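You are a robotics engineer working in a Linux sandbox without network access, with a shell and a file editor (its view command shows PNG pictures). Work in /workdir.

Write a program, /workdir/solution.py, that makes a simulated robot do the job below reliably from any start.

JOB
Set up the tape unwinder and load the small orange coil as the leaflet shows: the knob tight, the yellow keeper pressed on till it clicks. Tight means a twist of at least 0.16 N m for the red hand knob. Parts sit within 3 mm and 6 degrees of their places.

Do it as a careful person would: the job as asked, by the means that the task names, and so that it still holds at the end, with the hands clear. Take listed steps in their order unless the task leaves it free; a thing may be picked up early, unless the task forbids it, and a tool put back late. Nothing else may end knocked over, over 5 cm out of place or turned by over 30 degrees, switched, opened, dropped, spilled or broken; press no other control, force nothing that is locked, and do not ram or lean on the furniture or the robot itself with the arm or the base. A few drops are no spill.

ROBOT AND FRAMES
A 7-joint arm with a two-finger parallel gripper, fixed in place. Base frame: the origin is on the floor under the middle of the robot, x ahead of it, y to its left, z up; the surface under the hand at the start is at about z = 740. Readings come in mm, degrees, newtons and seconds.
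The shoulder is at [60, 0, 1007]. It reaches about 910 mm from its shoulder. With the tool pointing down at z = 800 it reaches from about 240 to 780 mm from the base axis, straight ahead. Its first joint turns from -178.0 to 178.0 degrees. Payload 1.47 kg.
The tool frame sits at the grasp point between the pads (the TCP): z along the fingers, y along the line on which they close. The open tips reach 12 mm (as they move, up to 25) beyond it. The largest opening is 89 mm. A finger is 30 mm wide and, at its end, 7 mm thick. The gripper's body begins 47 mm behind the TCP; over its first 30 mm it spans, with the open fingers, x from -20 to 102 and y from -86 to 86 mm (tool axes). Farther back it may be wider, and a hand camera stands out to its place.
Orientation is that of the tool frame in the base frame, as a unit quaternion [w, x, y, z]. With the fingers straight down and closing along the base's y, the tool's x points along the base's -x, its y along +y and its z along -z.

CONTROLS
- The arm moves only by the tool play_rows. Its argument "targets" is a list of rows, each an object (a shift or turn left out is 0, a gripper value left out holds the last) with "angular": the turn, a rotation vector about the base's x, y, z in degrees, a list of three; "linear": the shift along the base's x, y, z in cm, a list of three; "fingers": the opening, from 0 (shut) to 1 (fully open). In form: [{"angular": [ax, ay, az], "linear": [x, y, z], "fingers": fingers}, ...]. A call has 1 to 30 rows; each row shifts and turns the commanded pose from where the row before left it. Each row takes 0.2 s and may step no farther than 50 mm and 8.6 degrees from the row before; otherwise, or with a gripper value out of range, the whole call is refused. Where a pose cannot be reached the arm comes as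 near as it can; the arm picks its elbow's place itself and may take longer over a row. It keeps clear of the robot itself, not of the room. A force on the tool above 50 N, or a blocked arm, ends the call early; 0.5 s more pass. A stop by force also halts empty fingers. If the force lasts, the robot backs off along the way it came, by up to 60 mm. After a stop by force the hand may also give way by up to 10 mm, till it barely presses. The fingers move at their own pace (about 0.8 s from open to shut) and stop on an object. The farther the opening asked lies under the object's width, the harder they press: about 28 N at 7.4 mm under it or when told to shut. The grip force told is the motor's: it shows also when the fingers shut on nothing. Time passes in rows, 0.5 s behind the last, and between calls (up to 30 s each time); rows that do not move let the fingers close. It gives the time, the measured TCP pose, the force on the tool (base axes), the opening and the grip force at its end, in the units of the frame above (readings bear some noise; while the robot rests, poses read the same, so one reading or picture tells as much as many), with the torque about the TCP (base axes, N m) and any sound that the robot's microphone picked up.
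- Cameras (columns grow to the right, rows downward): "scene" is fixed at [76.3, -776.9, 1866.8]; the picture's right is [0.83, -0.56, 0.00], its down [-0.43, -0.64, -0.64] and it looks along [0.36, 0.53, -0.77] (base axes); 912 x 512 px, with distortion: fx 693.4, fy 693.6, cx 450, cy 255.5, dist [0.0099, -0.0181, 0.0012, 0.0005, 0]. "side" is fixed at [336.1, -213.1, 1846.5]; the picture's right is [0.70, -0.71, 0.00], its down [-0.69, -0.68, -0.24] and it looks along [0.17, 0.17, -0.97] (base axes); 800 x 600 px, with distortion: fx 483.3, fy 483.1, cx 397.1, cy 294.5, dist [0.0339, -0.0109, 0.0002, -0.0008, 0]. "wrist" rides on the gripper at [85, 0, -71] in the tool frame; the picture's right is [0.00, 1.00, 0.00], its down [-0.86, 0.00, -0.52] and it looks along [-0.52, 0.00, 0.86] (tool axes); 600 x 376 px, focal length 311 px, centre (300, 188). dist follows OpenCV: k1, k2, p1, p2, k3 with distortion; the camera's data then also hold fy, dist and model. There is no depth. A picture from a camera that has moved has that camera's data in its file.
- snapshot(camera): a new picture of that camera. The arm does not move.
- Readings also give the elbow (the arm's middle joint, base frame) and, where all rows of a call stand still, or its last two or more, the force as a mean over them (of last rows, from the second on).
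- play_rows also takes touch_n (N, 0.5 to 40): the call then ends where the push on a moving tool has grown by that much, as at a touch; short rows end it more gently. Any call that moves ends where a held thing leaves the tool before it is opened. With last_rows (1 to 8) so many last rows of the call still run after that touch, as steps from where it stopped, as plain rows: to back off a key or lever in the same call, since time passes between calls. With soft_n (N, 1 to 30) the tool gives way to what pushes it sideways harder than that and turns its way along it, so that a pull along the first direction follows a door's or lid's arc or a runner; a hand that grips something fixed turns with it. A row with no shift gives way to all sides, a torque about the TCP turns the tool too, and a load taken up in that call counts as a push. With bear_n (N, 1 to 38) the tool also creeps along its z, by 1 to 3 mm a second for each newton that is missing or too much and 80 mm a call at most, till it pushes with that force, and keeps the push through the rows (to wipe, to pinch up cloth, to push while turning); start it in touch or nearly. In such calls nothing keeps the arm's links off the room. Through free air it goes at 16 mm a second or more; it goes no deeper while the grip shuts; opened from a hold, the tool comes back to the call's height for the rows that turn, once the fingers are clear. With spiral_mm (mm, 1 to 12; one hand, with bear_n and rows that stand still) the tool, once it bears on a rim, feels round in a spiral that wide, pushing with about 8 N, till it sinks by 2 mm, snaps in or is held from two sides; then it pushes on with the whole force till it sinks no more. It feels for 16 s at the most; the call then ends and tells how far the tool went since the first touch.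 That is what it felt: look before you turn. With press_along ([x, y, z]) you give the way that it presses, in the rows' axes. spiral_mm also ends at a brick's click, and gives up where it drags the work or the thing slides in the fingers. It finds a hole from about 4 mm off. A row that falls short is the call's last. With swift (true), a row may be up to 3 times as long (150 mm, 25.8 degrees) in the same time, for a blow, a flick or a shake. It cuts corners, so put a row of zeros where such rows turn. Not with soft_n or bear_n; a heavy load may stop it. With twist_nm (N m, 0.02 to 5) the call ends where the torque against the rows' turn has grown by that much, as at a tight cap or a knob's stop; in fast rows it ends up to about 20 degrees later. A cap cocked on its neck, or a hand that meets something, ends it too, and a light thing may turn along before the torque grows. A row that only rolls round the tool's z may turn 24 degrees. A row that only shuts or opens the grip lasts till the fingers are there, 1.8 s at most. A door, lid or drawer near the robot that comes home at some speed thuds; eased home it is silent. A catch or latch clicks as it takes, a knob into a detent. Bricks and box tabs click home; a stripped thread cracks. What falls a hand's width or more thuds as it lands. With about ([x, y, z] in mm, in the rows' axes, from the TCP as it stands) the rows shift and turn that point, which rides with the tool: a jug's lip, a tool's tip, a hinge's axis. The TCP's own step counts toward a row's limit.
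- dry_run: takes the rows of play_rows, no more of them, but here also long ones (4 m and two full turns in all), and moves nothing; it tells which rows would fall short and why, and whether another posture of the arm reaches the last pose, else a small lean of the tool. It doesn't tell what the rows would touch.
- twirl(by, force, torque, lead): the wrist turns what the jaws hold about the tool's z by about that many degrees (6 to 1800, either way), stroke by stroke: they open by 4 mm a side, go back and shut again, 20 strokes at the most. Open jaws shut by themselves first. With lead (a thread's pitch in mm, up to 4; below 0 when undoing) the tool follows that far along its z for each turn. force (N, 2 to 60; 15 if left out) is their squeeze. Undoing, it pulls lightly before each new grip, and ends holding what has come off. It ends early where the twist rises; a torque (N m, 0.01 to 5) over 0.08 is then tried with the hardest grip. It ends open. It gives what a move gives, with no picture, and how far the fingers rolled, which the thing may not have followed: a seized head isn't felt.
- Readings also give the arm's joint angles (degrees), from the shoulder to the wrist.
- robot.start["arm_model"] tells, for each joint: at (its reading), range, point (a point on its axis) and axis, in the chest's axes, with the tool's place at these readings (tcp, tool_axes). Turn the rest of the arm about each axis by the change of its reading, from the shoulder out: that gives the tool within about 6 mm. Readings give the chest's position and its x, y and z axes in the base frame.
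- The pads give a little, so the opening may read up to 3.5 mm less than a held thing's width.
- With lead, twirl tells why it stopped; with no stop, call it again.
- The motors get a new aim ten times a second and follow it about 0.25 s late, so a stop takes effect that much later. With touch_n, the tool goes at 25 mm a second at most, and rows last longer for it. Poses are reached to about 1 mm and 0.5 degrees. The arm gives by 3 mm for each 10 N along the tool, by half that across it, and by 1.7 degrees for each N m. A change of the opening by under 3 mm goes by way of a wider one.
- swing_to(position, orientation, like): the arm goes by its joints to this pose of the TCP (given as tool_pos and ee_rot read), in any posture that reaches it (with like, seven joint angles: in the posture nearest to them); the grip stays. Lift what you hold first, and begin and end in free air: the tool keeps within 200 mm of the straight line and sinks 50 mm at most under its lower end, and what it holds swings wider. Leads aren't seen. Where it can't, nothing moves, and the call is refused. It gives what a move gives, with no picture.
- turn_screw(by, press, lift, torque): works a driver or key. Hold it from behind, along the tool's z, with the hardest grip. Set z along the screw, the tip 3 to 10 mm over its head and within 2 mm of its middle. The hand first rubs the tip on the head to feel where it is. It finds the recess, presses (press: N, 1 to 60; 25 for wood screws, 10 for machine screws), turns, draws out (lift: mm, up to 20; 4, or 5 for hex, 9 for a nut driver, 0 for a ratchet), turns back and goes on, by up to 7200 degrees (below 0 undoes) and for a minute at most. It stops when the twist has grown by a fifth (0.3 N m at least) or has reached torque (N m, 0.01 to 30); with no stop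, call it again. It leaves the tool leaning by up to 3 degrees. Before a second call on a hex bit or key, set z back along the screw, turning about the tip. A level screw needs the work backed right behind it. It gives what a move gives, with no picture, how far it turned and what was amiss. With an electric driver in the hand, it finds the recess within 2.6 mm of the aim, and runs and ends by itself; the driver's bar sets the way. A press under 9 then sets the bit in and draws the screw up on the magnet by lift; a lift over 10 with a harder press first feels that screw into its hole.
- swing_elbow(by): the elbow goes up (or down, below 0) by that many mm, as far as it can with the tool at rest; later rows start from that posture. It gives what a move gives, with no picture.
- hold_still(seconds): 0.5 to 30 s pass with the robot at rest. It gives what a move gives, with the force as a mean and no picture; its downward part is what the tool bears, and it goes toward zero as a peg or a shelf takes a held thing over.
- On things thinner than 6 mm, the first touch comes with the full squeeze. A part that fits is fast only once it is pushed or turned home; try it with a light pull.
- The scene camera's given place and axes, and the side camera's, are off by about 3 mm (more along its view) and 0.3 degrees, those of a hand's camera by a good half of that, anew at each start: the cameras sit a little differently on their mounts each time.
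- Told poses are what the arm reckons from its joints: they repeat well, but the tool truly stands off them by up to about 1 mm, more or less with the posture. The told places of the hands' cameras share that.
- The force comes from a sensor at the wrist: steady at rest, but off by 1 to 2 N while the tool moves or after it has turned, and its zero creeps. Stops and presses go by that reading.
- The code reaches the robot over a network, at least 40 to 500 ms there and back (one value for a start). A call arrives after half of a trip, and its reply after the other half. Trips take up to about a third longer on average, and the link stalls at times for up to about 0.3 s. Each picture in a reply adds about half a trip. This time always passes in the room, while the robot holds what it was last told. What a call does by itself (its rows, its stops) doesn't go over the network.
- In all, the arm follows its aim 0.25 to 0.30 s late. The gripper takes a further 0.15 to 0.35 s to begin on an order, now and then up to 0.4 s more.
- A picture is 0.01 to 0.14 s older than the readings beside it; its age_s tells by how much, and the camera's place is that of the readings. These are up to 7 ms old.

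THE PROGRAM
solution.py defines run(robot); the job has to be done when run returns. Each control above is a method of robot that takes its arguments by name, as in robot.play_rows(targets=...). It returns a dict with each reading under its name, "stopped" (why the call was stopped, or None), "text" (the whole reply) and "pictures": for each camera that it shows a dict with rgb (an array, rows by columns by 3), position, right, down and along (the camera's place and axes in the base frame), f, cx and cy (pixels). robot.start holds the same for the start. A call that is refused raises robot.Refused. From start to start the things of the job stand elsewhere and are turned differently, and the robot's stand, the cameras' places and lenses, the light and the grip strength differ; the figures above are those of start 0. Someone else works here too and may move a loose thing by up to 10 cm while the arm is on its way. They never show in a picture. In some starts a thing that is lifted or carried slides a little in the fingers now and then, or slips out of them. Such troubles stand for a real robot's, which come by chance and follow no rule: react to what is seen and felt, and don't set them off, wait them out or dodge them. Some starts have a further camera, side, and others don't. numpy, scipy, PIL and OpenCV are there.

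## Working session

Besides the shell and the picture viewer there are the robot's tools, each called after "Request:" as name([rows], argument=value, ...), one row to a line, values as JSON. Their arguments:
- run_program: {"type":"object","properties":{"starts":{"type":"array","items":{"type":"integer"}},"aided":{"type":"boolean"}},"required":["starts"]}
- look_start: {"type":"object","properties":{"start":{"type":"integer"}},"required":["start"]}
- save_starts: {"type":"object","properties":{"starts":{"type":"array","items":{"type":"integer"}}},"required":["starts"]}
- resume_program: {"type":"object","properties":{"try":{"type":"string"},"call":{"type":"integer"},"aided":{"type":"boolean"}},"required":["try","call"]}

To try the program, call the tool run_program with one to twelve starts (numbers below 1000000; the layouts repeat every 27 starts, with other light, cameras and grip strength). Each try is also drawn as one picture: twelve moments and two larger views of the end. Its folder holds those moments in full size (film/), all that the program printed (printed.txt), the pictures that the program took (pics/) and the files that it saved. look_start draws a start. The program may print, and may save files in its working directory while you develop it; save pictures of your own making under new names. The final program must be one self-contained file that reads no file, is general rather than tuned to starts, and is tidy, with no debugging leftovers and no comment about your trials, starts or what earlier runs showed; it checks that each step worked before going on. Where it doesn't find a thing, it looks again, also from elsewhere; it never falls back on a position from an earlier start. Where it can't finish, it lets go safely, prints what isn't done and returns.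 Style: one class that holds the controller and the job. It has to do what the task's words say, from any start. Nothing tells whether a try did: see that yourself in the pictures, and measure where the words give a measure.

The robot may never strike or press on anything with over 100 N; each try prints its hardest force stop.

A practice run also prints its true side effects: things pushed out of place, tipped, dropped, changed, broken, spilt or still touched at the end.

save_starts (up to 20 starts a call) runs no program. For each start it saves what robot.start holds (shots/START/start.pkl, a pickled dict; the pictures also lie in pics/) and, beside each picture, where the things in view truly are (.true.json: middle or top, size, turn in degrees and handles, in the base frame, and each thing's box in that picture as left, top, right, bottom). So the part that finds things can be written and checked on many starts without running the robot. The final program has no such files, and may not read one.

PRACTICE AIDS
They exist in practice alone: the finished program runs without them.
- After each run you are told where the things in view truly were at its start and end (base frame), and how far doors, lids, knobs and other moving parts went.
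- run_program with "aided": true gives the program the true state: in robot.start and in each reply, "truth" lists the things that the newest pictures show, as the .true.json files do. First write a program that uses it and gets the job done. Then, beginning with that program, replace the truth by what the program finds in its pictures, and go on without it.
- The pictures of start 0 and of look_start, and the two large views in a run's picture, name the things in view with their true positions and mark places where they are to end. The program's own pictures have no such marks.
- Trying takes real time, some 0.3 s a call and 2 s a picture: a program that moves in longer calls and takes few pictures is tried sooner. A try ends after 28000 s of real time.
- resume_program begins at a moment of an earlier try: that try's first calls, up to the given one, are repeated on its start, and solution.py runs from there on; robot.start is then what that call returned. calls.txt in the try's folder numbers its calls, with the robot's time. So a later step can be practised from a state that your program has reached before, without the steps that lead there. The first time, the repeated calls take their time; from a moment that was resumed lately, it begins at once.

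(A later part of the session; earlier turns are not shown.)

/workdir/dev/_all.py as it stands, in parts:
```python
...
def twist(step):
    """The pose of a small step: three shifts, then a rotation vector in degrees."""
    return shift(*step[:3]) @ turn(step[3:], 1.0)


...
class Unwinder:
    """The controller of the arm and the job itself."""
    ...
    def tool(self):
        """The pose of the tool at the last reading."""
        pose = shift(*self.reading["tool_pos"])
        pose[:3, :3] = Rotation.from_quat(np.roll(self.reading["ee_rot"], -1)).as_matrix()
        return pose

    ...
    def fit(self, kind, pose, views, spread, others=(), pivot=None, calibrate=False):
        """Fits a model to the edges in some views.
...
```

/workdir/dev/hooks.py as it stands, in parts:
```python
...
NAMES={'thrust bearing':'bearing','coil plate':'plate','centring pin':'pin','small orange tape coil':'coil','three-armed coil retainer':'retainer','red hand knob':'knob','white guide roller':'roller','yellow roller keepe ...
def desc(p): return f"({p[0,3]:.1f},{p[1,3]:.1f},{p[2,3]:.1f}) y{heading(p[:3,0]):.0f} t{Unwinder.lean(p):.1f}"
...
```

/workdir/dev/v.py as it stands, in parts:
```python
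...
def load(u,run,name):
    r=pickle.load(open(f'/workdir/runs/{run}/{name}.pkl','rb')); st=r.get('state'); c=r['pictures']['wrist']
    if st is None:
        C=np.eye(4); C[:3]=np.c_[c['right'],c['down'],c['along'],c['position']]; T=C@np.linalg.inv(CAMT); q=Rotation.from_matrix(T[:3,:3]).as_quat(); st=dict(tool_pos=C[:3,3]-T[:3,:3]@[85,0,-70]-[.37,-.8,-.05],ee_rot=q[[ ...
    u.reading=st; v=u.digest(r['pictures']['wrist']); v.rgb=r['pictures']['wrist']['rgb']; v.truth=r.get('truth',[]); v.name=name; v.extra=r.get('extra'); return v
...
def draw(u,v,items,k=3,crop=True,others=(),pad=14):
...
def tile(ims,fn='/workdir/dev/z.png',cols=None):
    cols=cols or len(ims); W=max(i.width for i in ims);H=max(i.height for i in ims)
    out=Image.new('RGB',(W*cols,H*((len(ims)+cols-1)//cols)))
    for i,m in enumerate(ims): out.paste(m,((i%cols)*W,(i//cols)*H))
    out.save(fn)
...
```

```bash
cd /workdir; cat dev/src/a_tail.py dev/src/e_plan.py dev/src/g_job.py
```

```text
# The ways in which a thing can rest, as turns of its model.
UPRIGHT, LYING = np.eye(4), turn(Y, 90)

# How many there are, their colour, the height at which it shows from above, the turn after which
# the model repeats (0: round) and the ways in which it may land. Big things come first.
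KINDS = {
    "base": Record(count=1, colour="blue", level=12, period=360, rests=[UPRIGHT]),
    "plate": Record(count=1, colour="blue", level=8, period=120, rests=[UPRIGHT]),
    "coil": Record(count=1, colour="orange", level=22, period=0, rests=[UPRIGHT]),
    "retainer": Record(count=1, colour="black", level=4, period=120, rests=[UPRIGHT]),
    "strip": Record(count=1, colour="wood", level=14, period=180, rests=[UPRIGHT]),
    "keeper": Record(count=1, colour="yellow", level=14, period=180, rests=[UPRIGHT, LYING]),
    "knob": Record(count=1, colour="red", level=18, period=60, rests=[UPRIGHT]),
    "bearing": Record(count=1, colour="steel", level=16, period=0, rests=[UPRIGHT]),
    "roller": Record(count=2, colour="white", level=27, period=0, rests=[UPRIGHT, LYING]),
    "pin": Record(count=3, colour="yellow", level=14, period=0, rests=[UPRIGHT, LYING]),
}

# Heights over the table at which a fallen part is looked for, and the slopes it is tried at.
FLOORS = (0, 13, 24, 37, 52, 68, 86)
SLOPES = [np.eye(4)] + [turn(axis, 15) for axis in ring_of(1.0, 0.0, 6)]

# Colours against the table's: hue and its tolerance, least and greatest strength.
HUES = {"red": (0, 18, 0.35, 9), "orange": (33, 16, 0.3, 9), "wood": (42, 28, 0.09, 0.42),
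        "yellow": (77, 20, 0.4, 9), "blue": (-105, 40, 0.09, 0.6)}

# The map of the table: cell size, the corner with the least x and y, and the cells along each.
CELL, MAP_CORNER, MAP_SIZE = 2.0, np.array([100.0, -900.0]), (550, 900)

# A finger, from its side view: y is the distance from the pad and z that beyond the tip.
FINGER = shape(*(prism(outline, -15.3, 15.3, np.eye(4)[[2, 0, 1, 3]]) for outline in (
    [(0, 0), (7, 0), (7, -17), (0, -17)], [(0, -17), (12.5, -17), (13, -38), (0, -38)],
    [(0, -38), (15, -38), (34, -59), (38, -85), (0, -59)])))
FINGER_POINTS = cloud(FINGER, 4.5)

# The rest of the hand in the tool frame: palm, body, wrist, and the camera with its bracket.
HAND_POINTS = np.vstack([cloud(shape(piece), spacing) for piece, spacing in (
    (box((-20, 20), (-45, 45), (-80, -45)), 6), (barrel(40, -150, -77), 14),
    (barrel(46, -290, -150), 18), (box((20, 104), (-24, 24), (-110, -45)), 8))])


def grip(width, floor, low, high, x=0.0, angles=range(0, 180, 15), cost=0.0):
    """Ways to pinch an upright part: the pads, width apart, meet it at x between two heights.

    The fingertips stay floor above the part's foot. Angles give the line of closing.
    """
    return [Record(width=width, floor=floor, ends=np.array([(x, 0, low), (x, 0, high)]),
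                   across=turn(Z, angle)[:3, 0], cost=cost) for angle in angles]


def endwise(length, floor, radius):
    """The way to pinch a lying part by its two ends."""
    ends = np.array([(0, -radius, length / 2), (0, radius, length / 2)])
    return [Record(width=length, floor=floor, ends=ends, across=Z, cost=60)]


def around(grips, angles):
    """The same ways to pinch, repeated around a part's axis."""
    return [Record(**{**vars(g), "ends": carry(turn(Z, a), g.ends),
                      "across": carry(turn(Z, a), g.across)}) for g in grips for a in angles]


GRIPS = {
    "bearing": grip(42, 7, 0, 16),
    "plate": grip(32, 14, 8, 36),
    "pin": grip(14, 12.5, 7, 27) + grip(14, 4, 7, 27, cost=60),
    "coil": around(grip(32.5, 3, 0, 22, x=70.2, angles=[0]), range(0, 360, 15)),
    "retainer": grip(30, 6, 4, 18) + around(grip(16, 0.8, 0, 4, 60, [90], 80), (0, 120, 240)),
    "knob": grip(37, 5, 5, 18, angles=range(0, 180, 30)),
    "roller": grip(24, 10, 0, 30),
    "keeper": grip(22, 3, 0, 14, angles=[0]) + grip(52, 3, 0, 14, angles=[90], cost=25)
              + grip(54, 3, 0, 14, angles=[76, 104], cost=70),
}
LYING_GRIPS = {
    "pin": grip(14, 1.2, 7, 27, angles=[90]) + endwise(33.5, 1.2, 3),
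    "roller": grip(24, 3, 0, 30, angles=[90]) + endwise(30, 3, 12),
    "keeper": grip(52, 3, 0, 14, angles=[90]) + endwise(14, 3, 12),
}
TILTS = (0, 10, -10, 20, -20, 30, -30, 38, 45, 51, 56)

# Room around the hand, and what it costs to make do with less than that.
MARGINS = ((7.0, 15), (4.0, 40), (2.2, 80), (1.0, np.inf))

# The steps of the leaflet: what each part goes on and where, how far above its seat it starts to
# enter, how far short of it the part is let go, and how far off it may be seen and count as there.
STEPS = {
    "bearing": Record(on="base", places=[(0, 0, 12)], entry=86, short=16, play=3),
    "plate": Record(on="base", places=[(0, 0, 28)], entry=70, short=0, play=3),
    "pin": Record(on="plate", places=HOLES - (0, 0, 7.5), entry=8, short=0, play=3),
    "coil": Record(on="plate", places=[(0, 0, 8)], entry=27, short=0, play=7),
    "retainer": Record(on="plate", places=[(0, 0, 36)], entry=34, short=0, play=3),
    "knob": Record(on="base", places=[(0, 0, 88)], entry=10, short=2, play=6),
    "roller": Record(on="base", places=POSTS, entry=40, short=0, play=3),
    "keeper": Record(on="base", places=[(0, -150, 63)], entry=9, short=0, play=3),
}
FINISH = {"pin": "plate", "coil": "coil", "retainer": "retainer", "knob": "knob"}  # set right after each
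YAWS = {"coil": -50.0, "keeper": 90.0}  # how the leaflet shows these models turned
TIGHT = 0.24  # N m
HOVER = 75.0  # how far over a grip the hand stops to look
RELEASE = 8.0  # how much the fingers open to let go
TRIES = 14  # moves that one step may take
SURE = 0.35  # the least score of a fit that is believed
SURVEY = [carry(turn(Z, bearing), (radius, 0, TABLE)) for radius, bearing in (
    (450, 0), (450, 45), (740, 50), (740, 17), (740, -17), (740, -50), (450, -45))]

JOINT_LIMITS = np.array([(-170, -110, -170, 33, -110, -75, -140), (170, 110, 170, 170, 110, 150, 140)])
FOLDED = np.array([0, -5, 0, 105, 0, 75, 0])

# Ways across the table, the best first: their height and how far the arm folds up between the ends.
ROUTES = sorted(itertools.product(range(70, 330, 25), (0, 0.25, 0.5, 1)), key=lambda r: r[0] + 240 * r[1])
DOWN = turn(X, 180)
MOUNT_SPREAD = np.array([2.0, 2.0, 3.0, 0.3, 0.3, 0.3])


    # ---------------------------------------------------------------- planning

    def others(self, *apart):
        """The things whose place is known, apart from the given ones."""
        return [thing for thing in self.things if thing.state not in ("held", "lost")
                and not any(thing is one for one in apart)]

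    @staticmethod
    def lean(pose):
        """How far a pose's z axis is off the vertical."""
        return float(np.degrees(np.arccos(min(abs(pose[2, 2]), 1.0))))

    def grips(self, thing):
        """The ways to pinch a thing as it lies, the best first."""
        bed = self.bed(thing.kind, thing.pose)
        slope = bed @ shift(*-bed[:3, 3])
        level = np.linalg.inv(slope) @ thing.pose
        upright = abs(level[2, 2]) > 0.7
        foot = carry(level, SHAPES[thing.kind].corners)[:, 2].min()
        options = []
        for way in (GRIPS if upright else LYING_GRIPS).get(thing.kind, []):
            contact = np.linspace(*carry(level, way.ends), 21)
            across, along = level[:3, :3] @ way.across, contact[-1] - contact[0]
            length = np.linalg.norm(along)
            spots = contact[0] + np.outer([0] if upright else np.arange(-12, length + 13, 2.5), along / length)
            tip = self.tip(way.width)
            for side, tilt, spot in itertools.product((90, -90), TILTS, spots):
                tool = turn(Z, heading(across) + side) @ turn(Y, -tilt) @ DOWN
                end = spot + 10 * tool[:3, 2]
                end[2] = foot + way.floor + 15 * abs(tool[2, 0])
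                tool[:3, 3] = end - tip * tool[:3, 2]
                on_pad = carry(np.linalg.inv(tool), contact)
                share = np.mean((np.abs(on_pad[:, 0]) < 14.5) & (on_pad[:, 2] < tip - 0.5))
                cost = way.cost + abs(tilt) + 50 * (1 - share) + self.strain(slope @ tool)
                if share >= 0.3 and cost < np.inf:
                    options.append(Record(tool=slope @ tool, width=way.width, cost=cost))
        return sorted(options, key=lambda option: option.cost)

    def strain(self, tool):
        """The cost of a pose to the arm, stretched out or rolled far: infinite if out of reach."""
        wrist = tool[:3, 3] - 247 * tool[:3, 2] - self.shoulder
        along = wrist @ tool[:3, 2]
        reach = np.hypot(along, np.linalg.norm(wrist - along * tool[:3, 2]) - 76)
        roll = abs((heading(wrist) - heading(tool[:3, 1]) + 90) % 360 - 180)
        if reach > 647 or roll > 145 or tool[2, 2] > -0.2:
            return np.inf
        return 0.1 * roll + 0.3 * max(0, roll - 100) + 2 * max(0, reach - 622)

    def tightness(self, tool, opening, others):
        """The cost of the little room that the hand has at a pose: infinite if it won't fit."""
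        points = self.hand_points(tool, opening)
        body = points[:len(HAND_POINTS)]
        if body[:, 2].min() < TABLE + 9 or points[:, 2].min() < TABLE + 0.3:
            return np.inf
        cost = 0
        for margin, price in MARGINS:
            if not self.in_the_way(points, others, margin):
                break
            cost = price
        if cost == np.inf or (cost and self.in_the_way(body, others, 3.0)):
            return np.inf
        arm = self.posture(tool)
        links = np.linspace(arm.places[3], arm.places[5], 8)
        if (not arm.reached or links[:, 2].min() < TABLE + 70 or self.in_the_way(links, others, 62)
                or not self.posture(shift(z=HOVER) @ tool, arm.joints).reached):
            return np.inf
        return cost

    def best_placing(self, hold, width, targets, others, limit=np.inf):
        """The cheapest of some targets for a part that sits in the hand at hold."""
        back, best, patience = np.linalg.inv(hold), None, 0
        ways = [(target.cost + self.strain(target.pose @ back), target) for target in targets
                if self.lean(target.pose @ back) < target.lean]
        for cost, target in sorted(ways, key=lambda way: way[0]):
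            if cost + patience >= limit:
                break
            cost += self.tightness(target.pose @ back, width + RELEASE, others)
            patience += 2 * (best is not None)
            if cost < limit:
                best, limit = Record(**{**vars(target), "cost": cost}), cost
        return best

    def choose(self, thing, targets, others=None):
        """The best grip on a thing with which it can be brought to one of some targets."""
        others = self.others(thing) if others is None else others
        best, limit, patience = None, np.inf, 0
        for option in self.grips(thing):
            if option.cost + patience >= limit:
                break
            hold = np.linalg.inv(option.tool) @ thing.pose
            for play, price in ((14, 0), (7, 20)):
                tight = price + self.tightness(option.tool, option.width + play, others)
                if tight <= 40:
                    break
            cost = option.cost + tight
            if cost < limit:
                placing = self.best_placing(hold, option.width, targets, others, limit - cost)
                patience += 3 * (best is not None)
                if placing or not targets:
                    limit = cost + (placing.cost if placing else 0)
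                    best = Record(hold=hold, width=option.width, opening=option.width + play, cost=limit)
        return best

    def free_spots(self, thing, lying=False):
        """Poses for a thing on free table, where the hand can get at it from straight above.

        It stands upright there, or lies in a direction from which the wrist can stand it up.
        """
        size = np.linalg.norm(SHAPES[thing.kind].corners[:, :2], axis=1).max()
        free = self.table.copy()
        for other in self.others(thing):
            spots = self.cells(carry(other.pose, SHAPES[other.kind].corners))
            cv2.fillConvexPoly(free, cv2.convexHull(spots), 0)
        cv2.circle(free, self.cells(self.base.pose[:3, 3]).tolist(), int(125 / CELL), 0, -1)
        room = cv2.distanceTransform(free, cv2.DIST_L2, 5) * CELL - size
        grid = np.array(list(itertools.product(range(300, 720, 30), range(-600, 601, 30))))
        column, row = self.cells(grid).T
        reach = np.linalg.norm(grid - self.shoulder[:2], axis=1)
        cost = (0.05 * np.linalg.norm(grid - thing.pose[:2, 3], axis=1)
                + 0.5 * np.maximum(0, 80 - room[row, column])
                + (0.2 * np.abs(reach - 400) if lying else 0.05 * np.abs(reach - 560)))
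        cost[(room[row, column] < 35) | (reach < 330) | (reach > 655)] = np.inf
        targets = []
        for _ in range(5):
            spot, price = grid[np.argmin(cost)], cost.min()
            if price == np.inf:
                break
            rest = self.resting(thing.kind, LYING if lying else UPRIGHT)
            targets += [Record(pose=shift(*spot) @ turn(Z, heading(spot) + yaw) @ rest,
                               cost=price + 0.3 * abs(yaw) * lying, lean=72, entry=0)
                        for yaw in (range(-60, 61, 30) if lying else range(0, 360, 20))]
            cost[np.linalg.norm(grid - spot, axis=1) < 100] = np.inf
        return targets

    # ---------------------------------------------------------------- the job

    def part(self, kind):
        """The one thing of a kind."""
        return next(thing for thing in self.things if thing.kind == kind)

    def seats(self, kind):
        """The free places of a kind of part on the unwinder, with each turn it may have there."""
        step = STEPS[kind]
        origin = self.part(step.on).pose
        taken = [t.pose[:2, 3] for t in self.things if t.kind == kind and t.state == "placed"]
        targets = []
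        for place in step.places:
            pose = origin @ shift(*place)
            if all(np.linalg.norm(pose[:2, 3] - other) > 10 for other in taken):
                for yaw in range(0, 360, KINDS[kind].period or 15):
                    turned = pose @ turn(Z, yaw + YAWS.get(kind, 0))
                    targets.append(Record(pose=shift(z=step.short) @ turned, seat=turned, lean=22,
                                          entry=step.entry - step.short,
                                          cost=70 * (kind == "coil" and yaw % 180 > 0)))
        return targets

    def claim(self, thing, pose, seat):
        """Takes a part as placed if its measured pose is on a seat; tells whether it is."""
        near = np.linalg.norm((pose - seat)[:3, 3]) < STEPS[thing.kind].play and pose[2, 2] > 0.995
        if near and (self.clicked or thing.kind != "keeper"):
            thing.pose = shift(*seat[:3, 3]) @ turn(Z, heading(pose[:3, 0]))
            thing.state, thing.seat = "placed", seat
        return thing.state == "placed"

    def seated(self, thing, view):
        """Tells whether a picture shows a part on its seat, and notes how it sits there."""
        kind, seat, others = thing.kind, thing.seat, self.others(thing)
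        if kind == "pin":
            fit, axis = self.fit(kind, seat, [view], (6, 6, 0, 0, 0, 0), others), self.base.pose[:3, 3]
            if fit.score > SURE:
                seat = self.turn_plate(heading(fit.pose[:3, 3] - axis) - heading(seat[:3, 3] - axis)) @ seat
        slack, period = 5 if kind == "coil" else 1, KINDS[kind].period
        fits = [self.fit(kind, seat @ turn(Z, yaw), [view], (slack, slack, 5, 0, 0, 12 * (period > 0)), others)
                for yaw in (range(0, period, 20) if kind in ("retainer", "knob") else (0,))]
        fit = max(fits, key=lambda fit: fit.score)
        if fit.score < SURE or not self.claim(thing, fit.pose, seat):
            return False
        if kind == "coil":
            self.spot(thing, view, 4)
        return True

    def turn_plate(self, angle):
        """Notes that the plate has turned on its bearing with all that it carries; gives the turn."""
        step = about(self.base.pose, turn(Z, angle))
        for thing in self.things:
            if thing.state == "placed" and "plate" in (thing.kind, STEPS[thing.kind].on):
                thing.pose, thing.seat = step @ thing.pose, step @ thing.seat
        return step

    def confirm(self, thing):
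        """Makes sure that a part is on its seat: from where the hand is, else from two more sides."""
        for roll in (None, 50, -50):
            if roll:
                self.travel(self.viewpoint(thing.seat[:3, 3], 230, 10, roll), 89)
            elif np.linalg.norm((self.tool - thing.seat)[:2, 3]) > 100:
                continue
            if self.seated(thing, self.look()):
                return
        thing.state, thing.seat = "lost", None
        raise RuntimeError(f"the {thing.kind} is not seen in its place")

    def square_up(self, thing):
        """Centres the coil, or turns the plate or the retainer till it points as the leaflet shows."""
        for _ in range(3):
            origin = self.part(STEPS[thing.kind].on).pose
            off = (heading(thing.pose[:3, 0]) - heading(origin[:3, 0]) + 60) % 120 - 60
            off *= thing.kind != "coil"
            seat = shift(*(origin - thing.pose)[:2, 3]) @ thing.pose @ turn(Z, -off)
            if abs(off) < 2.5 and np.linalg.norm((seat - thing.pose)[:2, 3]) < 1.5:
                break
            if not self.grasp(thing, [Record(pose=seat, cost=0, lean=25)]):
                break
            self.follow([shift(z=0.5) @ seat @ np.linalg.inv(self.held.pose)])
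            self.let_go()
            if thing.kind == "plate":
                self.turn_plate(-off)
            thing.pose = thing.seat = seat
            self.confirm(thing)

    def clear_for_plate(self):
        """Moves aside the parts that the plate would hit or shut in."""
        plate = self.part("plate")
        above = Record(kind="plate", pose=self.seats("plate")[0].seat)
        for thing in self.things:
            if thing.state == "loose" and thing.kind in GRIPS and thing is not plate:
                corners = carry(thing.pose, SHAPES[thing.kind].corners)
                gap = np.linalg.norm(corners[:, :2] - above.pose[:2, 3], axis=1).min() - 100
                if gap < 100:
                    others = self.others(thing, plate)
                    now, later = (self.choose(thing, [], o) for o in (others, others + [above]))
                    if gap < 6 or (now and (not later or later.cost > now.cost + 35)):
                        self.fetch(thing, [])

    def fetch(self, thing, targets):
        """Picks a thing up for a seat, or else moves it, or what hems it in, to free table."""
        if targets and self.take(thing, targets):
            return True
        if self.move_aside(thing):
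            return False
        near = sorted((t for t in self.others(thing) if t.state == "loose" and t.kind in GRIPS),
                      key=lambda t: np.linalg.norm(t.pose[:2, 3] - thing.pose[:2, 3]))
        for other in near[:4]:
            if self.choose(thing, self.free_spots(thing), self.others(thing, other)):
                if self.move_aside(other):
                    return False
        raise RuntimeError(f"there is no way to get hold of the {thing.kind}")

    def install(self, kind):
        """Brings a part of a kind to its seat, or at least one move nearer to it."""
        def effort(part):
            if part.seat is not None or part.state == "lost":
                return -1
            return getattr(self.choose(part, []), "cost", np.inf)

        thing = min((t for t in self.things if t.kind == kind and t.state != "placed"), key=effort)
        if thing.seat is not None:
            self.confirm(thing)
        elif thing.state == "lost":
            self.retrieve(thing)
        else:
            if kind == "plate":
                self.clear_for_plate()
            if self.fetch(thing, self.seats(kind)):
                target = self.bring(self.seats(kind))
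                thing.seat = target.seat
                self.put(target)
                self.confirm(thing)

    def retrieve(self, thing):
        """Finds a lost part. If it fell onto the unwinder, it is taken off and what it hit is checked."""
        self.search(thing)
        if any(self.claim(thing, thing.pose, target.seat) for target in self.seats(thing.kind)):
            return
        if self.held_up(thing):
            self.fetch(thing, [])
            before = [None, *STEPS][list(STEPS).index(thing.kind)]
            for other in self.things:
                if other.kind == before != "knob" and other.state == "placed":
                    other.state, other.finished = "loose", False

    def held_up(self, thing):
        """Tells whether a thing lies on the unwinder or leans on it, rather than on the table."""
        corners = carry(thing.pose, SHAPES[thing.kind].corners)
        near = np.linalg.norm(corners[:, :2] - self.base.pose[:2, 3], axis=1).min() < 100
        return near and (corners[:, 2].min() > TABLE + 3 or self.bed(thing.kind, thing.pose)[2, 2] < 0.995)

    def recover(self):
        """Gets the hand up and empty after a step has failed."""
        with contextlib.suppress(RuntimeError):
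            self.command("hold_still", seconds=1.0)
            self.follow([shift(z=HOVER) @ self.tool], pace=15)
            if self.held:
                self.set_down(self.free_spots(self.held.thing))
        if self.held:
            thing = self.held.thing
            with contextlib.suppress(RuntimeError):
                self.follow([shift(z=TABLE - self.tool[2, 3]) @ self.tool], touch_n=3)
                self.let_go(self.held.width + RELEASE)
            thing.state = "lost"

    def tighten(self, knob):
        """Screws the knob down till it is tight."""
        grasp = shift(*knob.seat[:3, 3] + 30 * Z) @ turn(Z, heading(self.tool[:3, 0])) @ DOWN
        self.travel(shift(z=40) @ grasp, 52)
        self.follow([shift(z=12) @ grasp], pace=10)
        self.follow([grasp], touch_n=5)
        for _ in range(5):
            stopped = self.command("twirl", by=900, force=15, torque=TIGHT, lead=1.25)
            if stopped:
                break
        self.let_go(55)
        view, seat = self.look(), self.base.pose @ shift(z=83)
        fit = max((self.fit("knob", seat @ turn(Z, yaw), [view], (1, 1, 5, 0, 0, 12), self.others(knob))
                   for yaw in (0, 15, 30, 45)), key=lambda fit: fit.score)
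        if fit.score < SURE or fit.pose[2, 3] > seat[2, 3] + 4 or "torque" not in (stopped or ""):
            knob.state = "loose"
            raise RuntimeError("the knob did not come tight")
        knob.pose = shift(*(seat - fit.pose)[:3, 3]) @ fit.pose

    def press_home(self):
        """Presses the held keeper down till it clicks."""
        for force in (10, 20, 30):
            self.command("play_rows", targets=[{}] * 5, bear_n=force, press_along=[0, 0, -1])
            if self.clicked:
                return
        raise RuntimeError("the keeper does not click")

    def to_do(self):
        """What is left of the job, in the leaflet's order: the name and the action of each step."""
        steps = [] if self.base.state == "fixed" else [("find the unwinder", self.survey)]
        for kind in STEPS:
            steps += [(f"place the {kind}", partial(self.install, kind))
                      for thing in self.things if thing.kind == kind and thing.state != "placed"]
            if kind in FINISH and not self.part(FINISH[kind]).finished:
                verb, thing = "tighten" if kind == "knob" else "line up", self.part(FINISH[kind])
                steps.append((f"{verb} the {thing.kind}", partial(self.finish, thing)))
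        return steps

    def finish(self, thing):
        """Sets a placed part right."""
        if thing.kind == "knob":
            self.tighten(thing)
        else:
            self.square_up(thing)
        thing.finished = True

    def run(self):
        """Does the whole job, and says what is left undone if it cannot."""
        steps, tries = self.to_do(), Counter()
        while steps and tries[len(steps)] < TRIES:
            tries[len(steps)] += 1
            name, action = steps[0]
            try:
                action()
            except RuntimeError as error:
                print(f"Could not {name}: {error}.")
                self.recover()
            steps = self.to_do()
        with contextlib.suppress(RuntimeError):
            self.follow([shift(z=60) @ self.tool], pace=20)
        print(f"Not done: {', '.join(name for name, _ in steps)}." if steps else "The job is done.")


def run(robot):
    """Sets up the tape unwinder."""
    Unwinder(robot).run()
```

```bash
cd /workdir; cat dev/hooks.py; cat dev/v.py; cat dev/t_loc.py | head -60; cat dev/x_slip.py; nproc
```

```text
# ---- development hooks
import pickle, sys, time, traceback
np.set_printoptions(precision=1, suppress=True, linewidth=200)
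NAMES={'thrust bearing':'bearing','coil plate':'plate','centring pin':'pin','small orange tape coil':'coil','three-armed coil retainer':'retainer','red hand knob':'knob','white guide roller':'roller','yellow roller keeper':'keeper'}
def desc(p): return f"({p[0,3]:.1f},{p[1,3]:.1f},{p[2,3]:.1f}) y{heading(p[:3,0]):.0f} t{Unwinder.lean(p):.1f}"
class Dev(Unwinder):
    n=0; calls=0; logf=None; last_truth=[]
    def log(s,*a):
        if s.logf is None: s.logf=open('log.txt','w')
        print(f"[{s.calls} {s.reading['clock']:.0f}s]",*a,file=s.logf,flush=True)
    def state(s):
        return dict(things=[dict(vars(t)) for t in s.things],mount=s.mount,tint=s.table_tint,held=None if not s.held else (s.held.thing.kind,s.held.pose,s.held.width),start={k:v for k,v in s.robot.start.items()} if s.n==0 else None)
    def look(s):
        s.calls+=1; Unwinder.command(s,'hold_still',seconds=0.5)
        r=dict(s.robot.snapshot(camera='wrist')); s.calls+=1
        r['state']={k:v for k,v in s.reading.items() if k!='pictures'}; r['extra']=s.state()
        pickle.dump(r,open(f'v{s.n:02d}.pkl','wb')); s.last_truth=r.get('truth',[]); s.n+=1
        s.log('look',s.n-1,desc(s.tool))
        return s.digest(r['pictures']['wrist'])
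    def truth_near(s,kind,pose):
        c=carry(pose,SHAPES[kind].middle); o=[t for t in s.last_truth if NAMES.get(t['name'])==kind]
        if not o: return ''
        t=min(o,key=lambda t:np.linalg.norm(t['centre']-c)); return f"est-true {c-t['centre']} tilt {t['tilt']}"
    def command(s,control,**k):
        s.calls+=1
        try: return super().command(control,**k)
        finally:
            r=s.reading; ex=[x for x in r['text'].split('\n') if x.split(':')[0] not in ('clock','tool_pos','ee_rot','wrist_force','torque','width','grip_force','joint angles','elbow','chest position','chest axes',"joints allow a turn about the tool's z of",'mean force')]
            s.log('   ',control if control!='play_rows' else len(k['targets']),{a:b for a,b in k.items() if a in('touch_n','bear_n','spiral_mm','by')} or '',desc(s.tool),'w',r['width'],'F',np.array(r['wrist_force']),'J',np.array(r['joint angles']).round(0).astype(int),' '.join(ex)[:260])
    def fit(s,kind,pose,views,spread,*a,**k):
        r=super().fit(kind,pose,views,spread,*a,**k)
        if len(views)==1 and not getattr(s,'quiet',0) or k.get('calibrate'): s.log('  fit',kind,spread,desc(r.pose),'d',r.pose[:3,3]-pose[:3,3],f'score {r.score:.2f} shown {r.shown:.2f}',s.truth_near(kind,r.pose),np.round(s.mount,2).tolist() if k.get('calibrate') else '')
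        return r
    def detect(s,kind,views,others):
        s.quiet=1; r=super().detect(kind,views,others); s.quiet=0
        s.log('detect',kind,'; '.join(f'{desc(f.pose)} {f.score:.2f}/{f.rank:.2f}' for f in r)); return r
    def take(s,thing,targets):
        s.log('TAKE',thing.kind,desc(thing.pose),'seat' if targets[0].entry else 'aside'); r=super().take(thing,targets); s.log('took',r); return r
    def bring(s,targets):
        s.log('PUT',s.held.thing.kind); r=super().bring(targets); s.log('put at',desc(r.pose),round(r.cost)); return r
    def square_up(s,t):
        s.log("SQUARE",t.kind,desc(t.pose)); super().square_up(t)
    def locate(s,kind,views,others,hints=()):
        s.quiet=1; r=super().locate(kind,views,others,hints); s.quiet=0
        s.log('LOCATE',kind,'; '.join(f'{desc(f.pose)} {f.rank:.2f}' for f in r[:3]),s.truth_near(kind,r[0].pose) if r else ''); return r
    def recover(s):
        s.log('TROUBLE',sys.exc_info()[1]); super().recover()
def run(robot):
    d=Dev(robot)
    try: d.run()
    except Exception: print(traceback.format_exc()[-900:])
    d.log('END'); print('clock',d.reading['clock'],'pictures',d.n)
"""offline helpers"""
import sys,pickle,glob,json,time,numpy as np,cv2,types
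from PIL import Image,ImageDraw
np.set_printoptions(precision=2,suppress=True,linewidth=170)
S=types.ModuleType('S')
src=''.join(open(f).read() for f in sorted(glob.glob('/workdir/dev/src/*.py')))
open('/workdir/dev/_all.py','w').write(src)
exec(compile(src,'/workdir/dev/_all.py','exec'),S.__dict__)
globals().update({k:v for k,v in S.__dict__.items() if not k.startswith('__')})
def toolpose(st):
    q=st['ee_rot']; T=np.eye(4); T[:3,:3]=Rotation.from_quat([q[1],q[2],q[3],q[0]]).as_matrix(); T[:3,3]=st['tool_pos']; return T
_s=pickle.load(open('/workdir/shots/0/start.pkl','rb')); _c=_s['pictures']['wrist']; _C=np.eye(4); _C[:3]=np.c_[_c['right'],_c['down'],_c['along'],_c['position']]; CAMT=np.linalg.inv(toolpose(_s))@_C
def mk(start=0):
    return Unwinder(Record(start=pickle.load(open(f'/workdir/shots/{start}/start.pkl','rb'))))
def load(u,run,name):
    r=pickle.load(open(f'/workdir/runs/{run}/{name}.pkl','rb')); st=r.get('state'); c=r['pictures']['wrist']
    if st is None:
        C=np.eye(4); C[:3]=np.c_[c['right'],c['down'],c['along'],c['position']]; T=C@np.linalg.inv(CAMT); q=Rotation.from_matrix(T[:3,:3]).as_quat(); st=dict(tool_pos=C[:3,3]-T[:3,:3]@[85,0,-70]-[.37,-.8,-.05],ee_rot=q[[3,0,1,2]],width=88.8)
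    u.reading=st; v=u.digest(r['pictures']['wrist']); v.rgb=r['pictures']['wrist']['rgb']; v.truth=r.get('truth',[]); v.name=name; v.extra=r.get('extra'); return v
NAMES={'thrust bearing':'bearing','coil plate':'plate','centring pin':'pin','small orange tape coil':'coil','three-armed coil retainer':'retainer','red hand knob':'knob','white guide roller':'roller','yellow roller keeper':'keeper'}
def truepose(t):
    k=NAMES.get(t['name']); c=np.array(t['centre'],float); yaw=t['yaw']+(90 if k in('plate','retainer','keeper') else 0)
    if k is None: return None,None
    if t['tilt']>45: return k,shift(*c)@turn(Z,yaw)@turn(Y,90)@shift(*-SHAPES[k].middle)
    m=SHAPES[k].middle
    return k,shift(*c)@turn(Z,yaw)@shift(*-m)
def draw(u,v,items,k=3,crop=True,others=(),pad=14):
    pts=[u.project(v,u.outline(kind,pose,v,others)[0])[0] for kind,pose in items]
    a=np.vstack(pts)
    if crop and len(a): x0,y0=np.maximum(a.min(0)-pad,0).astype(int); x1,y1=np.minimum(a.max(0)+pad,v.size).astype(int)
    else: x0=y0=0;x1,y1=v.size
    if k>20: k=k/max(x1-x0,y1-y0)
    im=Image.fromarray(v.rgb[y0:y1,x0:x1]).resize((int((x1-x0)*k),int((y1-y0)*k)),Image.BICUBIC); d=ImageDraw.Draw(im)
    for p in a:
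        x,y=(p-(x0,y0)+.5)*k; d.rectangle([x-.6,y-.6,x+.6,y+.6],fill=(0,255,0))
    return im
def tile(ims,fn='/workdir/dev/z.png',cols=None):
    cols=cols or len(ims); W=max(i.width for i in ims);H=max(i.height for i in ims)
    out=Image.new('RGB',(W*cols,H*((len(ims)+cols-1)//cols)))
    for i,m in enumerate(ims): out.paste(m,((i%cols)*W,(i//cols)*H))
    out.save(fn)
def desc(p): return f"({p[0,3]:.1f},{p[1,3]:.1f},{p[2,3]:.1f}) yaw {heading(p[:3,0]):.1f} tilt {np.degrees(np.arccos(np.clip(p[2,2],-1,1))):.1f}"
from v import *
import re,os
def state(u,v,run):
    e=v.extra; u.mount=e['mount']; u.table_tint=e['tint']; u.things=[Record(**t) for t in e['things']]
    if run<'018':
        for t in u.things:
            if t.kind=='keeper' and t.pose is not None and not getattr(t,'dropped',0): t.pose=t.pose@turn(Z,90)
    u.base=u.part('base')
def setup(run):
    u=mk(); st=pickle.load(open(f'/workdir/runs/{run}/v00.pkl','rb'))['extra']['start']; u=Unwinder(Record(start=st))
    v=load(u,run,'v12'); state(u,v,run); u.views=[load(u,run,f'v{i:02d}') for i in range(7)]; u.find_table(); return u
if __name__=='__main__':
  for run in sorted(os.path.basename(p) for p in glob.glob('/workdir/runs/'+sys.argv[1])):
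    u=setup(run)
    for l in open(f'/workdir/runs/{run}/log.txt'):
        m=re.search(r'DROP (\w+) (\d+) (\[.*?\]) (\d+)',l)
        if not m or (len(sys.argv)>2 and m[1] not in sys.argv[2:]): continue
        kind,n,c,tilt=m[1],int(m[2]),np.array(eval(m[3])),int(m[4]); out=f'{run[9:]} {kind} v{n} z{c[2]:.0f} t{tilt}:'
        for k in (0,3):
            vs=[load(u,run,f'v{n+k+i:02d}') for i in range(3)]; state(u,vs[0],run)
            tr=[t for t in vs[1].truth+vs[0].truth+vs[2].truth if NAMES.get(t['name'])==kind]; c=np.array(min(tr,key=lambda t:np.linalg.norm(t['centre']-c))['centre'])
            t0=time.time(); f=u.locate(kind,vs,u.others(),f[:1] if k else [])
            if not f: out+=' | none'; continue
            d=carry(f[0].pose,SHAPES[kind].middle)-c
            out+=f" | {'OK ' if np.linalg.norm(d)<4.5 else 'BAD'} {d.round().astype(int).tolist()} t{np.degrees(np.arccos(np.clip(f[0].pose[2,2],-1,1))):.0f} {f[0].rank:.2f}"+(f' 2nd {f[1].rank:.2f}' if len(f)>1 else '')+f' {time.time()-t0:.0f}s'
        print(out,flush=True)

class Slip(Dev):
    armed=False
    def bring(s,targets):
        k=s.held.thing.kind; s.count=getattr(s,'count',Counter())
        s.armed=s.rng.random()<(0.4 if s.count[k]<1 else 0.1); s.count[k]+=s.armed
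        return super().bring(targets)
    def follow(s,poses,pace=45.0,opening=None,**g):
        if not(s.armed and s.held and len(poses)>4): return super().follow(poses,pace,opening,**g)
        s.armed=False; k=int(s.rng.integers(1,len(poses))); rows=[];last=s.tool; mark=0
        for i,pose in enumerate(poses[:k+4]):
            move,spin=s.difference(last,pose); c=int(max(np.linalg.norm(move)/45,np.linalg.norm(spin)/8))+1
            rows+=[{"linear":(move/c/10).tolist(),"angular":(spin/c).tolist()} for _ in range(c)]; last=pose
            if i==k: mark=len(rows)-1
        s.log('DROP',s.held.thing.kind,'row',k,len(poses))
        rows[mark]['fingers']=min(1,(s.held.width+14)/89); rows+=[{}]*3
        cut=max(0,len(rows)-30)
        if cut: s.command('play_rows',targets=rows[:cut])
        s.command('play_rows',targets=rows[cut:]); s.set_fingers(0)
def run(robot):
    d=Slip(robot); d.rng=np.random.default_rng(int(robot.start['pictures']['wrist']['rgb'].sum()))
    try: d.run()
    except Exception: print(traceback.format_exc()[-900:])
    d.log('END'); print('clock',d.reading['clock'],'pictures',d.n)
2
```

```bash
cd /workdir; grep -h -E "detect base|fit base" runs/019_start19/log.txt runs/017_start19/log.txt runs/019_start20/log.txt runs/019_start25/log.txt 2>/dev/null | cut -c1-250; ls runs | tr '\n' ' '; sed -n 1,75p dev/src/c_find.py
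```

```text
[23 43s] detect base (561.1,42.2,740.0) y0 t0.0 0.47/0.72
[36 72s]   fit base (5, 5, 0, 0, 0, 1) (562.3,42.7,740.0) y-0 t0.0 d [1.2 0.5 0. ] score 0.51 shown 1.00  [-0.11, 0.8, -4.43, 0.03, -0.11, 0.14]
[36 72s]   fit base (2, 2, 0, 0, 0, 1) (562.4,42.7,740.0) y-0 t0.0 d [ 0.1 -0.   0. ] score 0.51 shown 1.00  [-0.13, 0.91, -4.55, 0.06, -0.11, 0.18]
[23 43s] detect base (561.0,42.3,740.0) y0 t0.0 0.48/0.73
[36 72s]   fit base (5, 5, 0, 0, 0, 1) (562.4,42.6,740.0) y-0 t0.0 d [1.3 0.3 0. ] score 0.50 shown 1.00  [0.31, 0.38, -4.33, -0.05, -0.18, 0.11]
[36 72s]   fit base (2, 2, 0, 0, 0, 1) (562.4,42.6,740.0) y-0 t0.0 d [ 0. -0.  0.] score 0.51 shown 1.00  [0.33, 0.32, -4.39, -0.06, -0.17, 0.14]
[22 36s] detect base (560.5,-58.6,740.0) y-0 t0.0 0.64/0.91
[35 61s]   fit base (5, 5, 0, 0, 0, 1) (560.0,-60.2,740.0) y-0 t0.0 d [-0.5 -1.7 -0. ] score 0.65 shown 1.00  [1.15, -0.03, -0.09, 0.01, 0.12, -0.01]
[35 61s]   fit base (2, 2, 0, 0, 0, 1) (560.0,-60.2,740.0) y-0 t0.0 d [ 0. -0. -0.] score 0.65 shown 1.00  [1.16, -0.06, -0.09, 0.0, 0.12, -0.01]
[23 40s] detect base (559.8,38.8,740.0) y-0 t0.0 0.62/0.91
[36 68s]   fit base (5, 5, 0, 0, 0, 1) (559.8,40.3,740.0) y0 t0.0 d [ 0.   1.5 -0. ] score 0.63 shown 1.00  [-0.99, -0.33, -0.22, -0.08, -0.03, -0.07]
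[36 68s]   fit base (2, 2, 0, 0, 0, 1) (559.8,40.3,740.0) y0 t0.0 d [-0.  0. -0.] score 0.63 shown 1.00  [-1.02, -0.34, -0.22, -0.08, -0.03, -0.07]
002_start1 004_start0 005_start0 006_start0 007_start0 008_start0 009_start0 010_start0 011_start0 012_start11 012_start16 012_start18 012_start2 012_start21 012_start22 012_start23 012_start24 012_start4 012_start6 012_start8 012_start9 013_start9 014_start0 014_start16 014_start2 014_start6 015_start11 015_start16 015_start21 015_start22 015_start4 015_start8 016_start1 016_start10 016_start12 016_start13 016_start14 016_start3 016_start5 016_start7 017_start15 017_start17 017_start18 017_start19 017_start20 017_start23 018_start17 018_start18 018_start20 018_start23 019_start18 019_start19 019_start20 019_start24 019_start25 019_start26 
    # ---------------------------------------------------------------- finding things

    @staticmethod
    def cells(points):
        """The map's column and row at points."""
        return np.rint((np.asarray(points)[..., :2] - MAP_CORNER) / CELL).astype(np.int32)

    def on_table(self, point):
        """Tells whether a point lies over the table."""
        column, row = self.cells(point)
        return 0 <= column < MAP_SIZE[0] and 0 <= row < MAP_SIZE[1] and self.table[row, column] > 0

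    def learn_table(self, views):
        """Takes the commonest tint of the pictures as the table's."""
        tints = np.vstack([view.colour[::4, ::4, :2].reshape(-1, 2) for view in views])
        self.table_tint = np.median(tints, axis=0)
        for _ in range(5):
            near = np.linalg.norm(tints - self.table_tint, axis=1) < 0.04
            self.table_tint = tints[near].mean(0)

    def likeness(self, view, colour):
        """How much each pixel looks like a colour."""
        red, yellow = np.moveaxis(view.colour[..., :2] - self.table_tint, 2, 0)
        strength = np.hypot(red, yellow)
        light = view.colour[..., 2] - np.median(view.colour[..., 2][strength < 0.05])
        if colour in ("table", "print"):
            lines = np.hypot(*(slope[..., 0] for slope in view.slopes)) > 0.04
            busy = cv2.blur(4.0 * lines, (25, 25)).clip(0, 1)
            bare = (strength < 0.06) & (light > -0.8) & (busy < 0.2)
            return bare if colour == "table" else busy - bare
        if colour == "black":
            return np.clip((-0.7 - light) / 0.3, 0, 1) * (strength < 0.35)
        if colour == "white":
            return np.clip(2 * light - 6 * yellow, -0.3, 1.5) * (strength < 0.15)
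        if colour == "steel":
            return np.clip(-10 * yellow + np.maximum(light, 0), -0.3, 1) * (strength < 0.25)
        hue, tolerance, least, most = HUES[colour]
        off = np.abs((np.degrees(np.arctan2(yellow, red)) - hue + 180) % 360 - 180)
        return (off < tolerance) & (strength > least) & (strength < most)

    def from_above(self, views, colour, level, covers=()):
        """A map of where the views show a colour at a level above the table, past some solids."""
        total, count = (np.zeros(MAP_SIZE[::-1], np.float32) for _ in range(2))
        plane = np.array([[CELL, 0, MAP_CORNER[0]], [0, CELL, MAP_CORNER[1]],
                          [0, 0, TABLE + level], [0, 0, 1]])
        for view in views:
            free = np.ones(view.size[::-1], np.float32)
            for solid in [*covers, *(carry(f, solid) for f in view.fingers for solid in FINGER.solids)]:
                pixels = np.clip(self.project(view, solid)[0], -2e4, 2e4)
                cv2.fillConvexPoly(free, cv2.convexHull(pixels.astype(np.int32)), 0.0)
            free = cv2.erode(free, np.ones((5, 5)))
            lens = np.array([[view.f, 0, view.centre[0]], [0, view.f, view.centre[1]], [0, 0, 1]])
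            to_pixels = lens @ np.linalg.inv(view.camera)[:3] @ plane
            for layer, image in ((total, free * self.likeness(view, colour)), (count, free)):
                layer += cv2.warpPerspective(image.astype(np.float32), to_pixels, MAP_SIZE,
                                             flags=cv2.INTER_LINEAR | cv2.WARP_INVERSE_MAP)
        return total / np.maximum(count, 0.5)

    @staticmethod
    def covers(kind, floor, others):
        """The solids of known things that could hide a thing on a floor, or be taken for it."""
        result = []
        for other in others:
            alike = other.kind not in KINDS or KINDS[other.kind].colour == KINDS[kind].colour
            solids = (carry(other.pose, solid) for solid in SHAPES[other.kind].solids)
            result += [solid for solid in solids if alike or solid[:, 2].max() > TABLE + floor + 3]
        return result

    @staticmethod
    def resting(kind, rest):
        """The pose of a thing that rests on the table, over the origin."""
        pose = rest @ shift(*-SHAPES[kind].middle * (1 if kind == "base" else Z))
        return shift(z=TABLE - carry(pose, SHAPES[kind].corners)[:, 2].min()) @ pose
```

```bash
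cd /workdir; python3 - <<'E'
import pickle,glob,numpy as np,json
for n in range(40):
    s=pickle.load(open(f'shots/{n}/start.pkl','rb')); c=s['pictures']['wrist']
    from scipy.spatial.transform import Rotation as R
    q=s['ee_rot']; T=R.from_quat([q[1],q[2],q[3],q[0]]).as_matrix()
    print(n,{k:v for k,v in c.items() if k not in('rgb','position','right','down','along','age_s')},c['rgb'].shape,np.round(T.T@(np.array(c['position'])-s['tool_pos']),1),np.round(T.T@c['along'],3),s['chest position'])
E
```

```text
0 {'f': 311.2, 'cx': 300.0, 'cy': 188.0} (376, 600, 3) [ 84.5  -0.8 -70. ] [-0.517  0.001  0.856] [-0.1, -0.2, 1007.0]
1 {'f': 311.2, 'cx': 300.0, 'cy': 188.0} (376, 600, 3) [ 85.9  -0.9 -69.8] [-0.517 -0.     0.856] [-0.0, -0.2, 1006.9]
2 {'f': 311.2, 'cx': 300.0, 'cy': 188.0} (376, 600, 3) [ 85.3   0.9 -70.3] [-0.518 -0.003  0.855] [-0.1, 0.2, 1007.2]
3 {'f': 311.2, 'cx': 300.0, 'cy': 188.0} (376, 600, 3) [ 85.6   0.7 -70. ] [-0.516  0.002  0.857] [-0.2, -0.0, 1006.8]
4 {'f': 311.2, 'cx': 300.0, 'cy': 188.0} (376, 600, 3) [ 85.7  -0.1 -70.2] [-0.516 -0.     0.857] [0.1, -0.0, 1006.9]
5 {'f': 311.2, 'cx': 300.0, 'cy': 188.0} (376, 600, 3) [ 84.2   0.1 -69.8] [-0.517  0.     0.856] [0.1, 0.1, 1006.9]
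6 {'f': 311.2, 'cx': 300.0, 'cy': 188.0} (376, 600, 3) [ 84.4   0.4 -70. ] [-0.517 -0.     0.856] [-0.0, -0.0, 1007.0]
7 {'f': 311.2, 'cx': 300.0, 'cy': 188.0} (376, 600, 3) [ 85.6  -0.7 -69.8] [-0.517 -0.001  0.856] [-0.2, 0.1, 1007.1]
8 {'f': 311.2, 'cx': 300.0, 'cy': 188.0} (376, 600, 3) [ 85.    0.8 -70.3] [-0.518 -0.001  0.855] [0.0, 0.0, 1007.0]
9 {'f': 311.2, 'cx': 300.0, 'cy': 188.0} (376, 600, 3) [ 84.    0.5 -69.6] [-0.517 -0.001  0.856] [0.2, -0.0, 1007.1]
10 {'f': 311.2, 'cx': 300.0, 'cy': 188.0} (376, 600, 3) [ 85.9   0.5 -69.8] [-0.516 -0.001  0.857] [-0.0, 0.1, 1007.0]
11 {'f': 311.2, 'cx': 300.0, 'cy': 188.0} (376, 600, 3) [ 85.9  -0.2 -70.2] [-0.516 -0.002  0.856] [-0.0, 0.1, 1007.1]
12 {'f': 311.2, 'cx': 300.0, 'cy': 188.0} (376, 600, 3) [ 86.2   0.2 -70.1] [-0.517 -0.     0.856] [0.1, -0.1, 1007.2]
13 {'f': 311.2, 'cx': 300.0, 'cy': 188.0} (376, 600, 3) [ 84.3  -0.1 -69.6] [-0.517 -0.     0.856] [-0.3, 0.0, 1006.8]
14 {'f': 311.2, 'cx': 300.0, 'cy': 188.0} (376, 600, 3) [ 84.6  -0.5 -69.9] [-0.516 -0.002  0.856] [-0.1, 0.2, 1006.9]
15 {'f': 311.2, 'cx': 300.0, 'cy': 188.0} (376, 600, 3) [ 85.1  -0.6 -69.9] [-0.519  0.002  0.855] [0.0, -0.1, 1006.8]
16 {'f': 311.2, 'cx': 300.0, 'cy': 188.0} (376, 600, 3) [ 85.7  -0.5 -70. ] [-0.517  0.001  0.856] [0.2, -0.0, 1006.9]
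17 {'f': 311.2, 'cx': 300.0, 'cy': 188.0} (376, 600, 3) [ 86.1   0.6 -70. ] [-0.517 -0.001  0.856] [-0.1, -0.1, 1007.1]
18 {'f': 311.2, 'cx': 300.0, 'cy': 188.0} (376, 600, 3) [ 84.2  -0.  -69.9] [-0.517  0.001  0.856] [-0.1, -0.0, 1006.9]
19 {'f': 311.2, 'cx': 300.0, 'cy': 188.0} (376, 600, 3) [ 86.6  -0.6 -69.8] [-0.516 -0.     0.857] [0.1, -0.1, 1006.9]
20 {'f': 311.2, 'cx': 300.0, 'cy': 188.0} (376, 600, 3) [ 84.9  -0.7 -69.9] [-0.517 -0.001  0.856] [0.1, -0.2, 1007.1]
21 {'f': 311.2, 'cx': 300.0, 'cy': 188.0} (376, 600, 3) [ 86.    0.2 -70. ] [-0.518 -0.     0.855] [0.0, -0.0, 1007.0]
22 {'f': 311.2, 'cx': 300.0, 'cy': 188.0} (376, 600, 3) [ 84.2   0.5 -70.2] [-0.517  0.     0.856] [-0.0, -0.1, 1007.2]
23 {'f': 311.2, 'cx': 300.0, 'cy': 188.0} (376, 600, 3) [ 85.6   0.5 -70. ] [-0.517  0.     0.856] [-0.1, 0.1, 1007.0]
24 {'f': 311.2, 'cx': 300.0, 'cy': 188.0} (376, 600, 3) [ 84.6   1.  -69.5] [-0.516 -0.     0.856] [-0.0, 0.0, 1007.1]
25 {'f': 311.2, 'cx': 300.0, 'cy': 188.0} (376, 600, 3) [ 84.3   1.1 -69.8] [-0.518 -0.002  0.855] [0.0, 0.1, 1007.1]
26 {'f': 311.2, 'cx': 300.0, 'cy': 188.0} (376, 600, 3) [ 86.4   0.2 -69.9] [-0.516  0.     0.857] [0.1, 0.1, 1007.1]
27 {'f': 311.2, 'cx': 300.0, 'cy': 188.0} (376, 600, 3) [ 86.1   0.5 -69.8] [-0.516  0.002  0.857] [0.1, -0.1, 1007.0]
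28 {'f': 311.2, 'cx': 300.0, 'cy': 188.0} (376, 600, 3) [ 83.8  -0.5 -69.6] [-0.516 -0.001  0.857] [-0.0, 0.2, 1006.9]
29 {'f': 311.2, 'cx': 300.0, 'cy': 188.0} (376, 600, 3) [ 85.2  -0.7 -70.1] [-0.517 -0.001  0.856] [0.1, -0.1, 1006.7]
30 {'f': 311.2, 'cx': 300.0, 'cy': 188.0} (376, 600, 3) [ 84.5   0.8 -70. ] [-0.517 -0.003  0.856] [-0.2, -0.0, 1007.2]
31 {'f': 311.2, 'cx': 300.0, 'cy': 188.0} (376, 600, 3) [ 84.1  -0.2 -70. ] [-0.517 -0.001  0.856] [0.1, 0.1, 1006.8]
32 {'f': 311.2, 'cx': 300.0, 'cy': 188.0} (376, 600, 3) [ 86.1   0.  -70.2] [-0.516 -0.003  0.856] [-0.1, 0.1, 1006.8]
33 {'f': 311.2, 'cx': 300.0, 'cy': 188.0} (376, 600, 3) [ 86.2  -0.7 -69.8] [-0.518  0.001  0.855] [0.1, -0.0, 1006.9]
34 {'f': 311.2, 'cx': 300.0, 'cy': 188.0} (376, 600, 3) [ 84.5   0.7 -69.7] [-0.517  0.002  0.856] [0.1, 0.2, 1007.1]
35 {'f': 311.2, 'cx': 300.0, 'cy': 188.0} (376, 600, 3) [ 86.1   0.3 -69.7] [-0.518 -0.001  0.855] [0.1, -0.0, 1006.9]
36 {'f': 311.2, 'cx': 300.0, 'cy': 188.0} (376, 600, 3) [ 84.6  -1.1 -69.6] [-0.516 -0.001  0.857] [0.1, 0.0, 1007.0]
37 {'f': 311.2, 'cx': 300.0, 'cy': 188.0} (376, 600, 3) [ 84.3  -1.  -69.7] [-0.518 -0.001  0.855] [-0.1, 0.0, 1007.0]
38 {'f': 311.2, 'cx': 300.0, 'cy': 188.0} (376, 600, 3) [ 85.2  -0.9 -69.9] [-0.518 -0.002  0.856] [-0.1, 0.0, 1007.0]
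39 {'f': 311.2, 'cx': 300.0, 'cy': 188.0} (376, 600, 3) [ 86.3  -0.4 -69.7] [-0.518  0.001  0.855] [-0.1, 0.0, 1006.9]
```

```bash
cd /workdir/dev; cat > t_cal.py <<'E'
from t_loc import *
run=sys.argv[1]
st=pickle.load(open(f'/workdir/runs/{run}/v00.pkl','rb'))['extra']['start']; u=Unwinder(Record(start=st))
close=[load(u,run,f'v{i:02d}') for i in range(7,11)]
print([ (t['name'],t['centre'],t['yaw']) for t in close[1].truth if t['name'] not in NAMES])
base=[t for t in close[0].extra['things'] if t['kind']=='base'][0]['pose']; print(desc(base))
u.views=[]
for mx,my in [(0,0),(3,0),(-3,0),(0,3),(0,-3),(3,3),(-3,-3),(3,-3),(-3,3)]:
    u.mount=np.array([mx,my,0,0,0,0.]); 
    for v in close: v.camera=v.tool@u.bracket@twist(u.mount)
    p=base
    for slack in (5,2,2):
        f=u.fit('base',p,close,(slack,slack,0,0,0,1),calibrate=True); p=f.pose
    print(mx,my,desc(p),round(f.score,3),u.mount)
tile([draw(u,v,[('base',p)],k=480) for v in close],cols=2)
E
python3 t_cal.py 019_start19
```

```text
[('leaflet', [929.0, 0.0, 873.0], -90.0)]
(561.1,42.2,740.0) yaw 0.2 tilt 0.0
0 0 (562.4,42.7,740.0) yaw -0.2 tilt 0.0 0.507 [-0.12  0.91 -4.56  0.06 -0.11  0.18]
3 0 (559.8,40.4,740.0) yaw 0.0 tilt 0.0 0.672 [ 1.93  3.06 -3.59  0.06 -0.    0.02]
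-3 0 (562.0,40.6,740.0) yaw -0.0 tilt 0.0 0.425 [ 1.28 -1.28 -0.13 -0.58 -0.29 -0.03]
0 3 (559.8,40.4,740.0) yaw 0.0 tilt 0.0 0.672 [ 1.94  3.05 -3.59  0.06 -0.    0.03]
0 -3 (559.9,40.9,740.0) yaw -0.2 tilt 0.0 0.435 [ 3.21 -3.43 -2.79 -0.92 -0.29 -0.15]
3 3 (559.8,40.4,740.0) yaw 0.0 tilt 0.0 0.672 [ 1.94  3.05 -3.59  0.06 -0.    0.03]
-3 -3 (565.3,45.5,740.0) yaw -0.4 tilt 0.0 0.428 [-3.09 -1.2  -5.16  0.11 -0.11  0.32]
3 -3 (559.8,40.9,740.0) yaw -0.2 tilt 0.0 0.43 [ 2.83 -3.88 -2.39 -1.   -0.2  -0.09]
-3 3 (561.9,40.6,740.0) yaw 0.1 tilt 0.0 0.415 [ 0.84 -1.3   0.68 -0.61 -0.26 -0.09]
```

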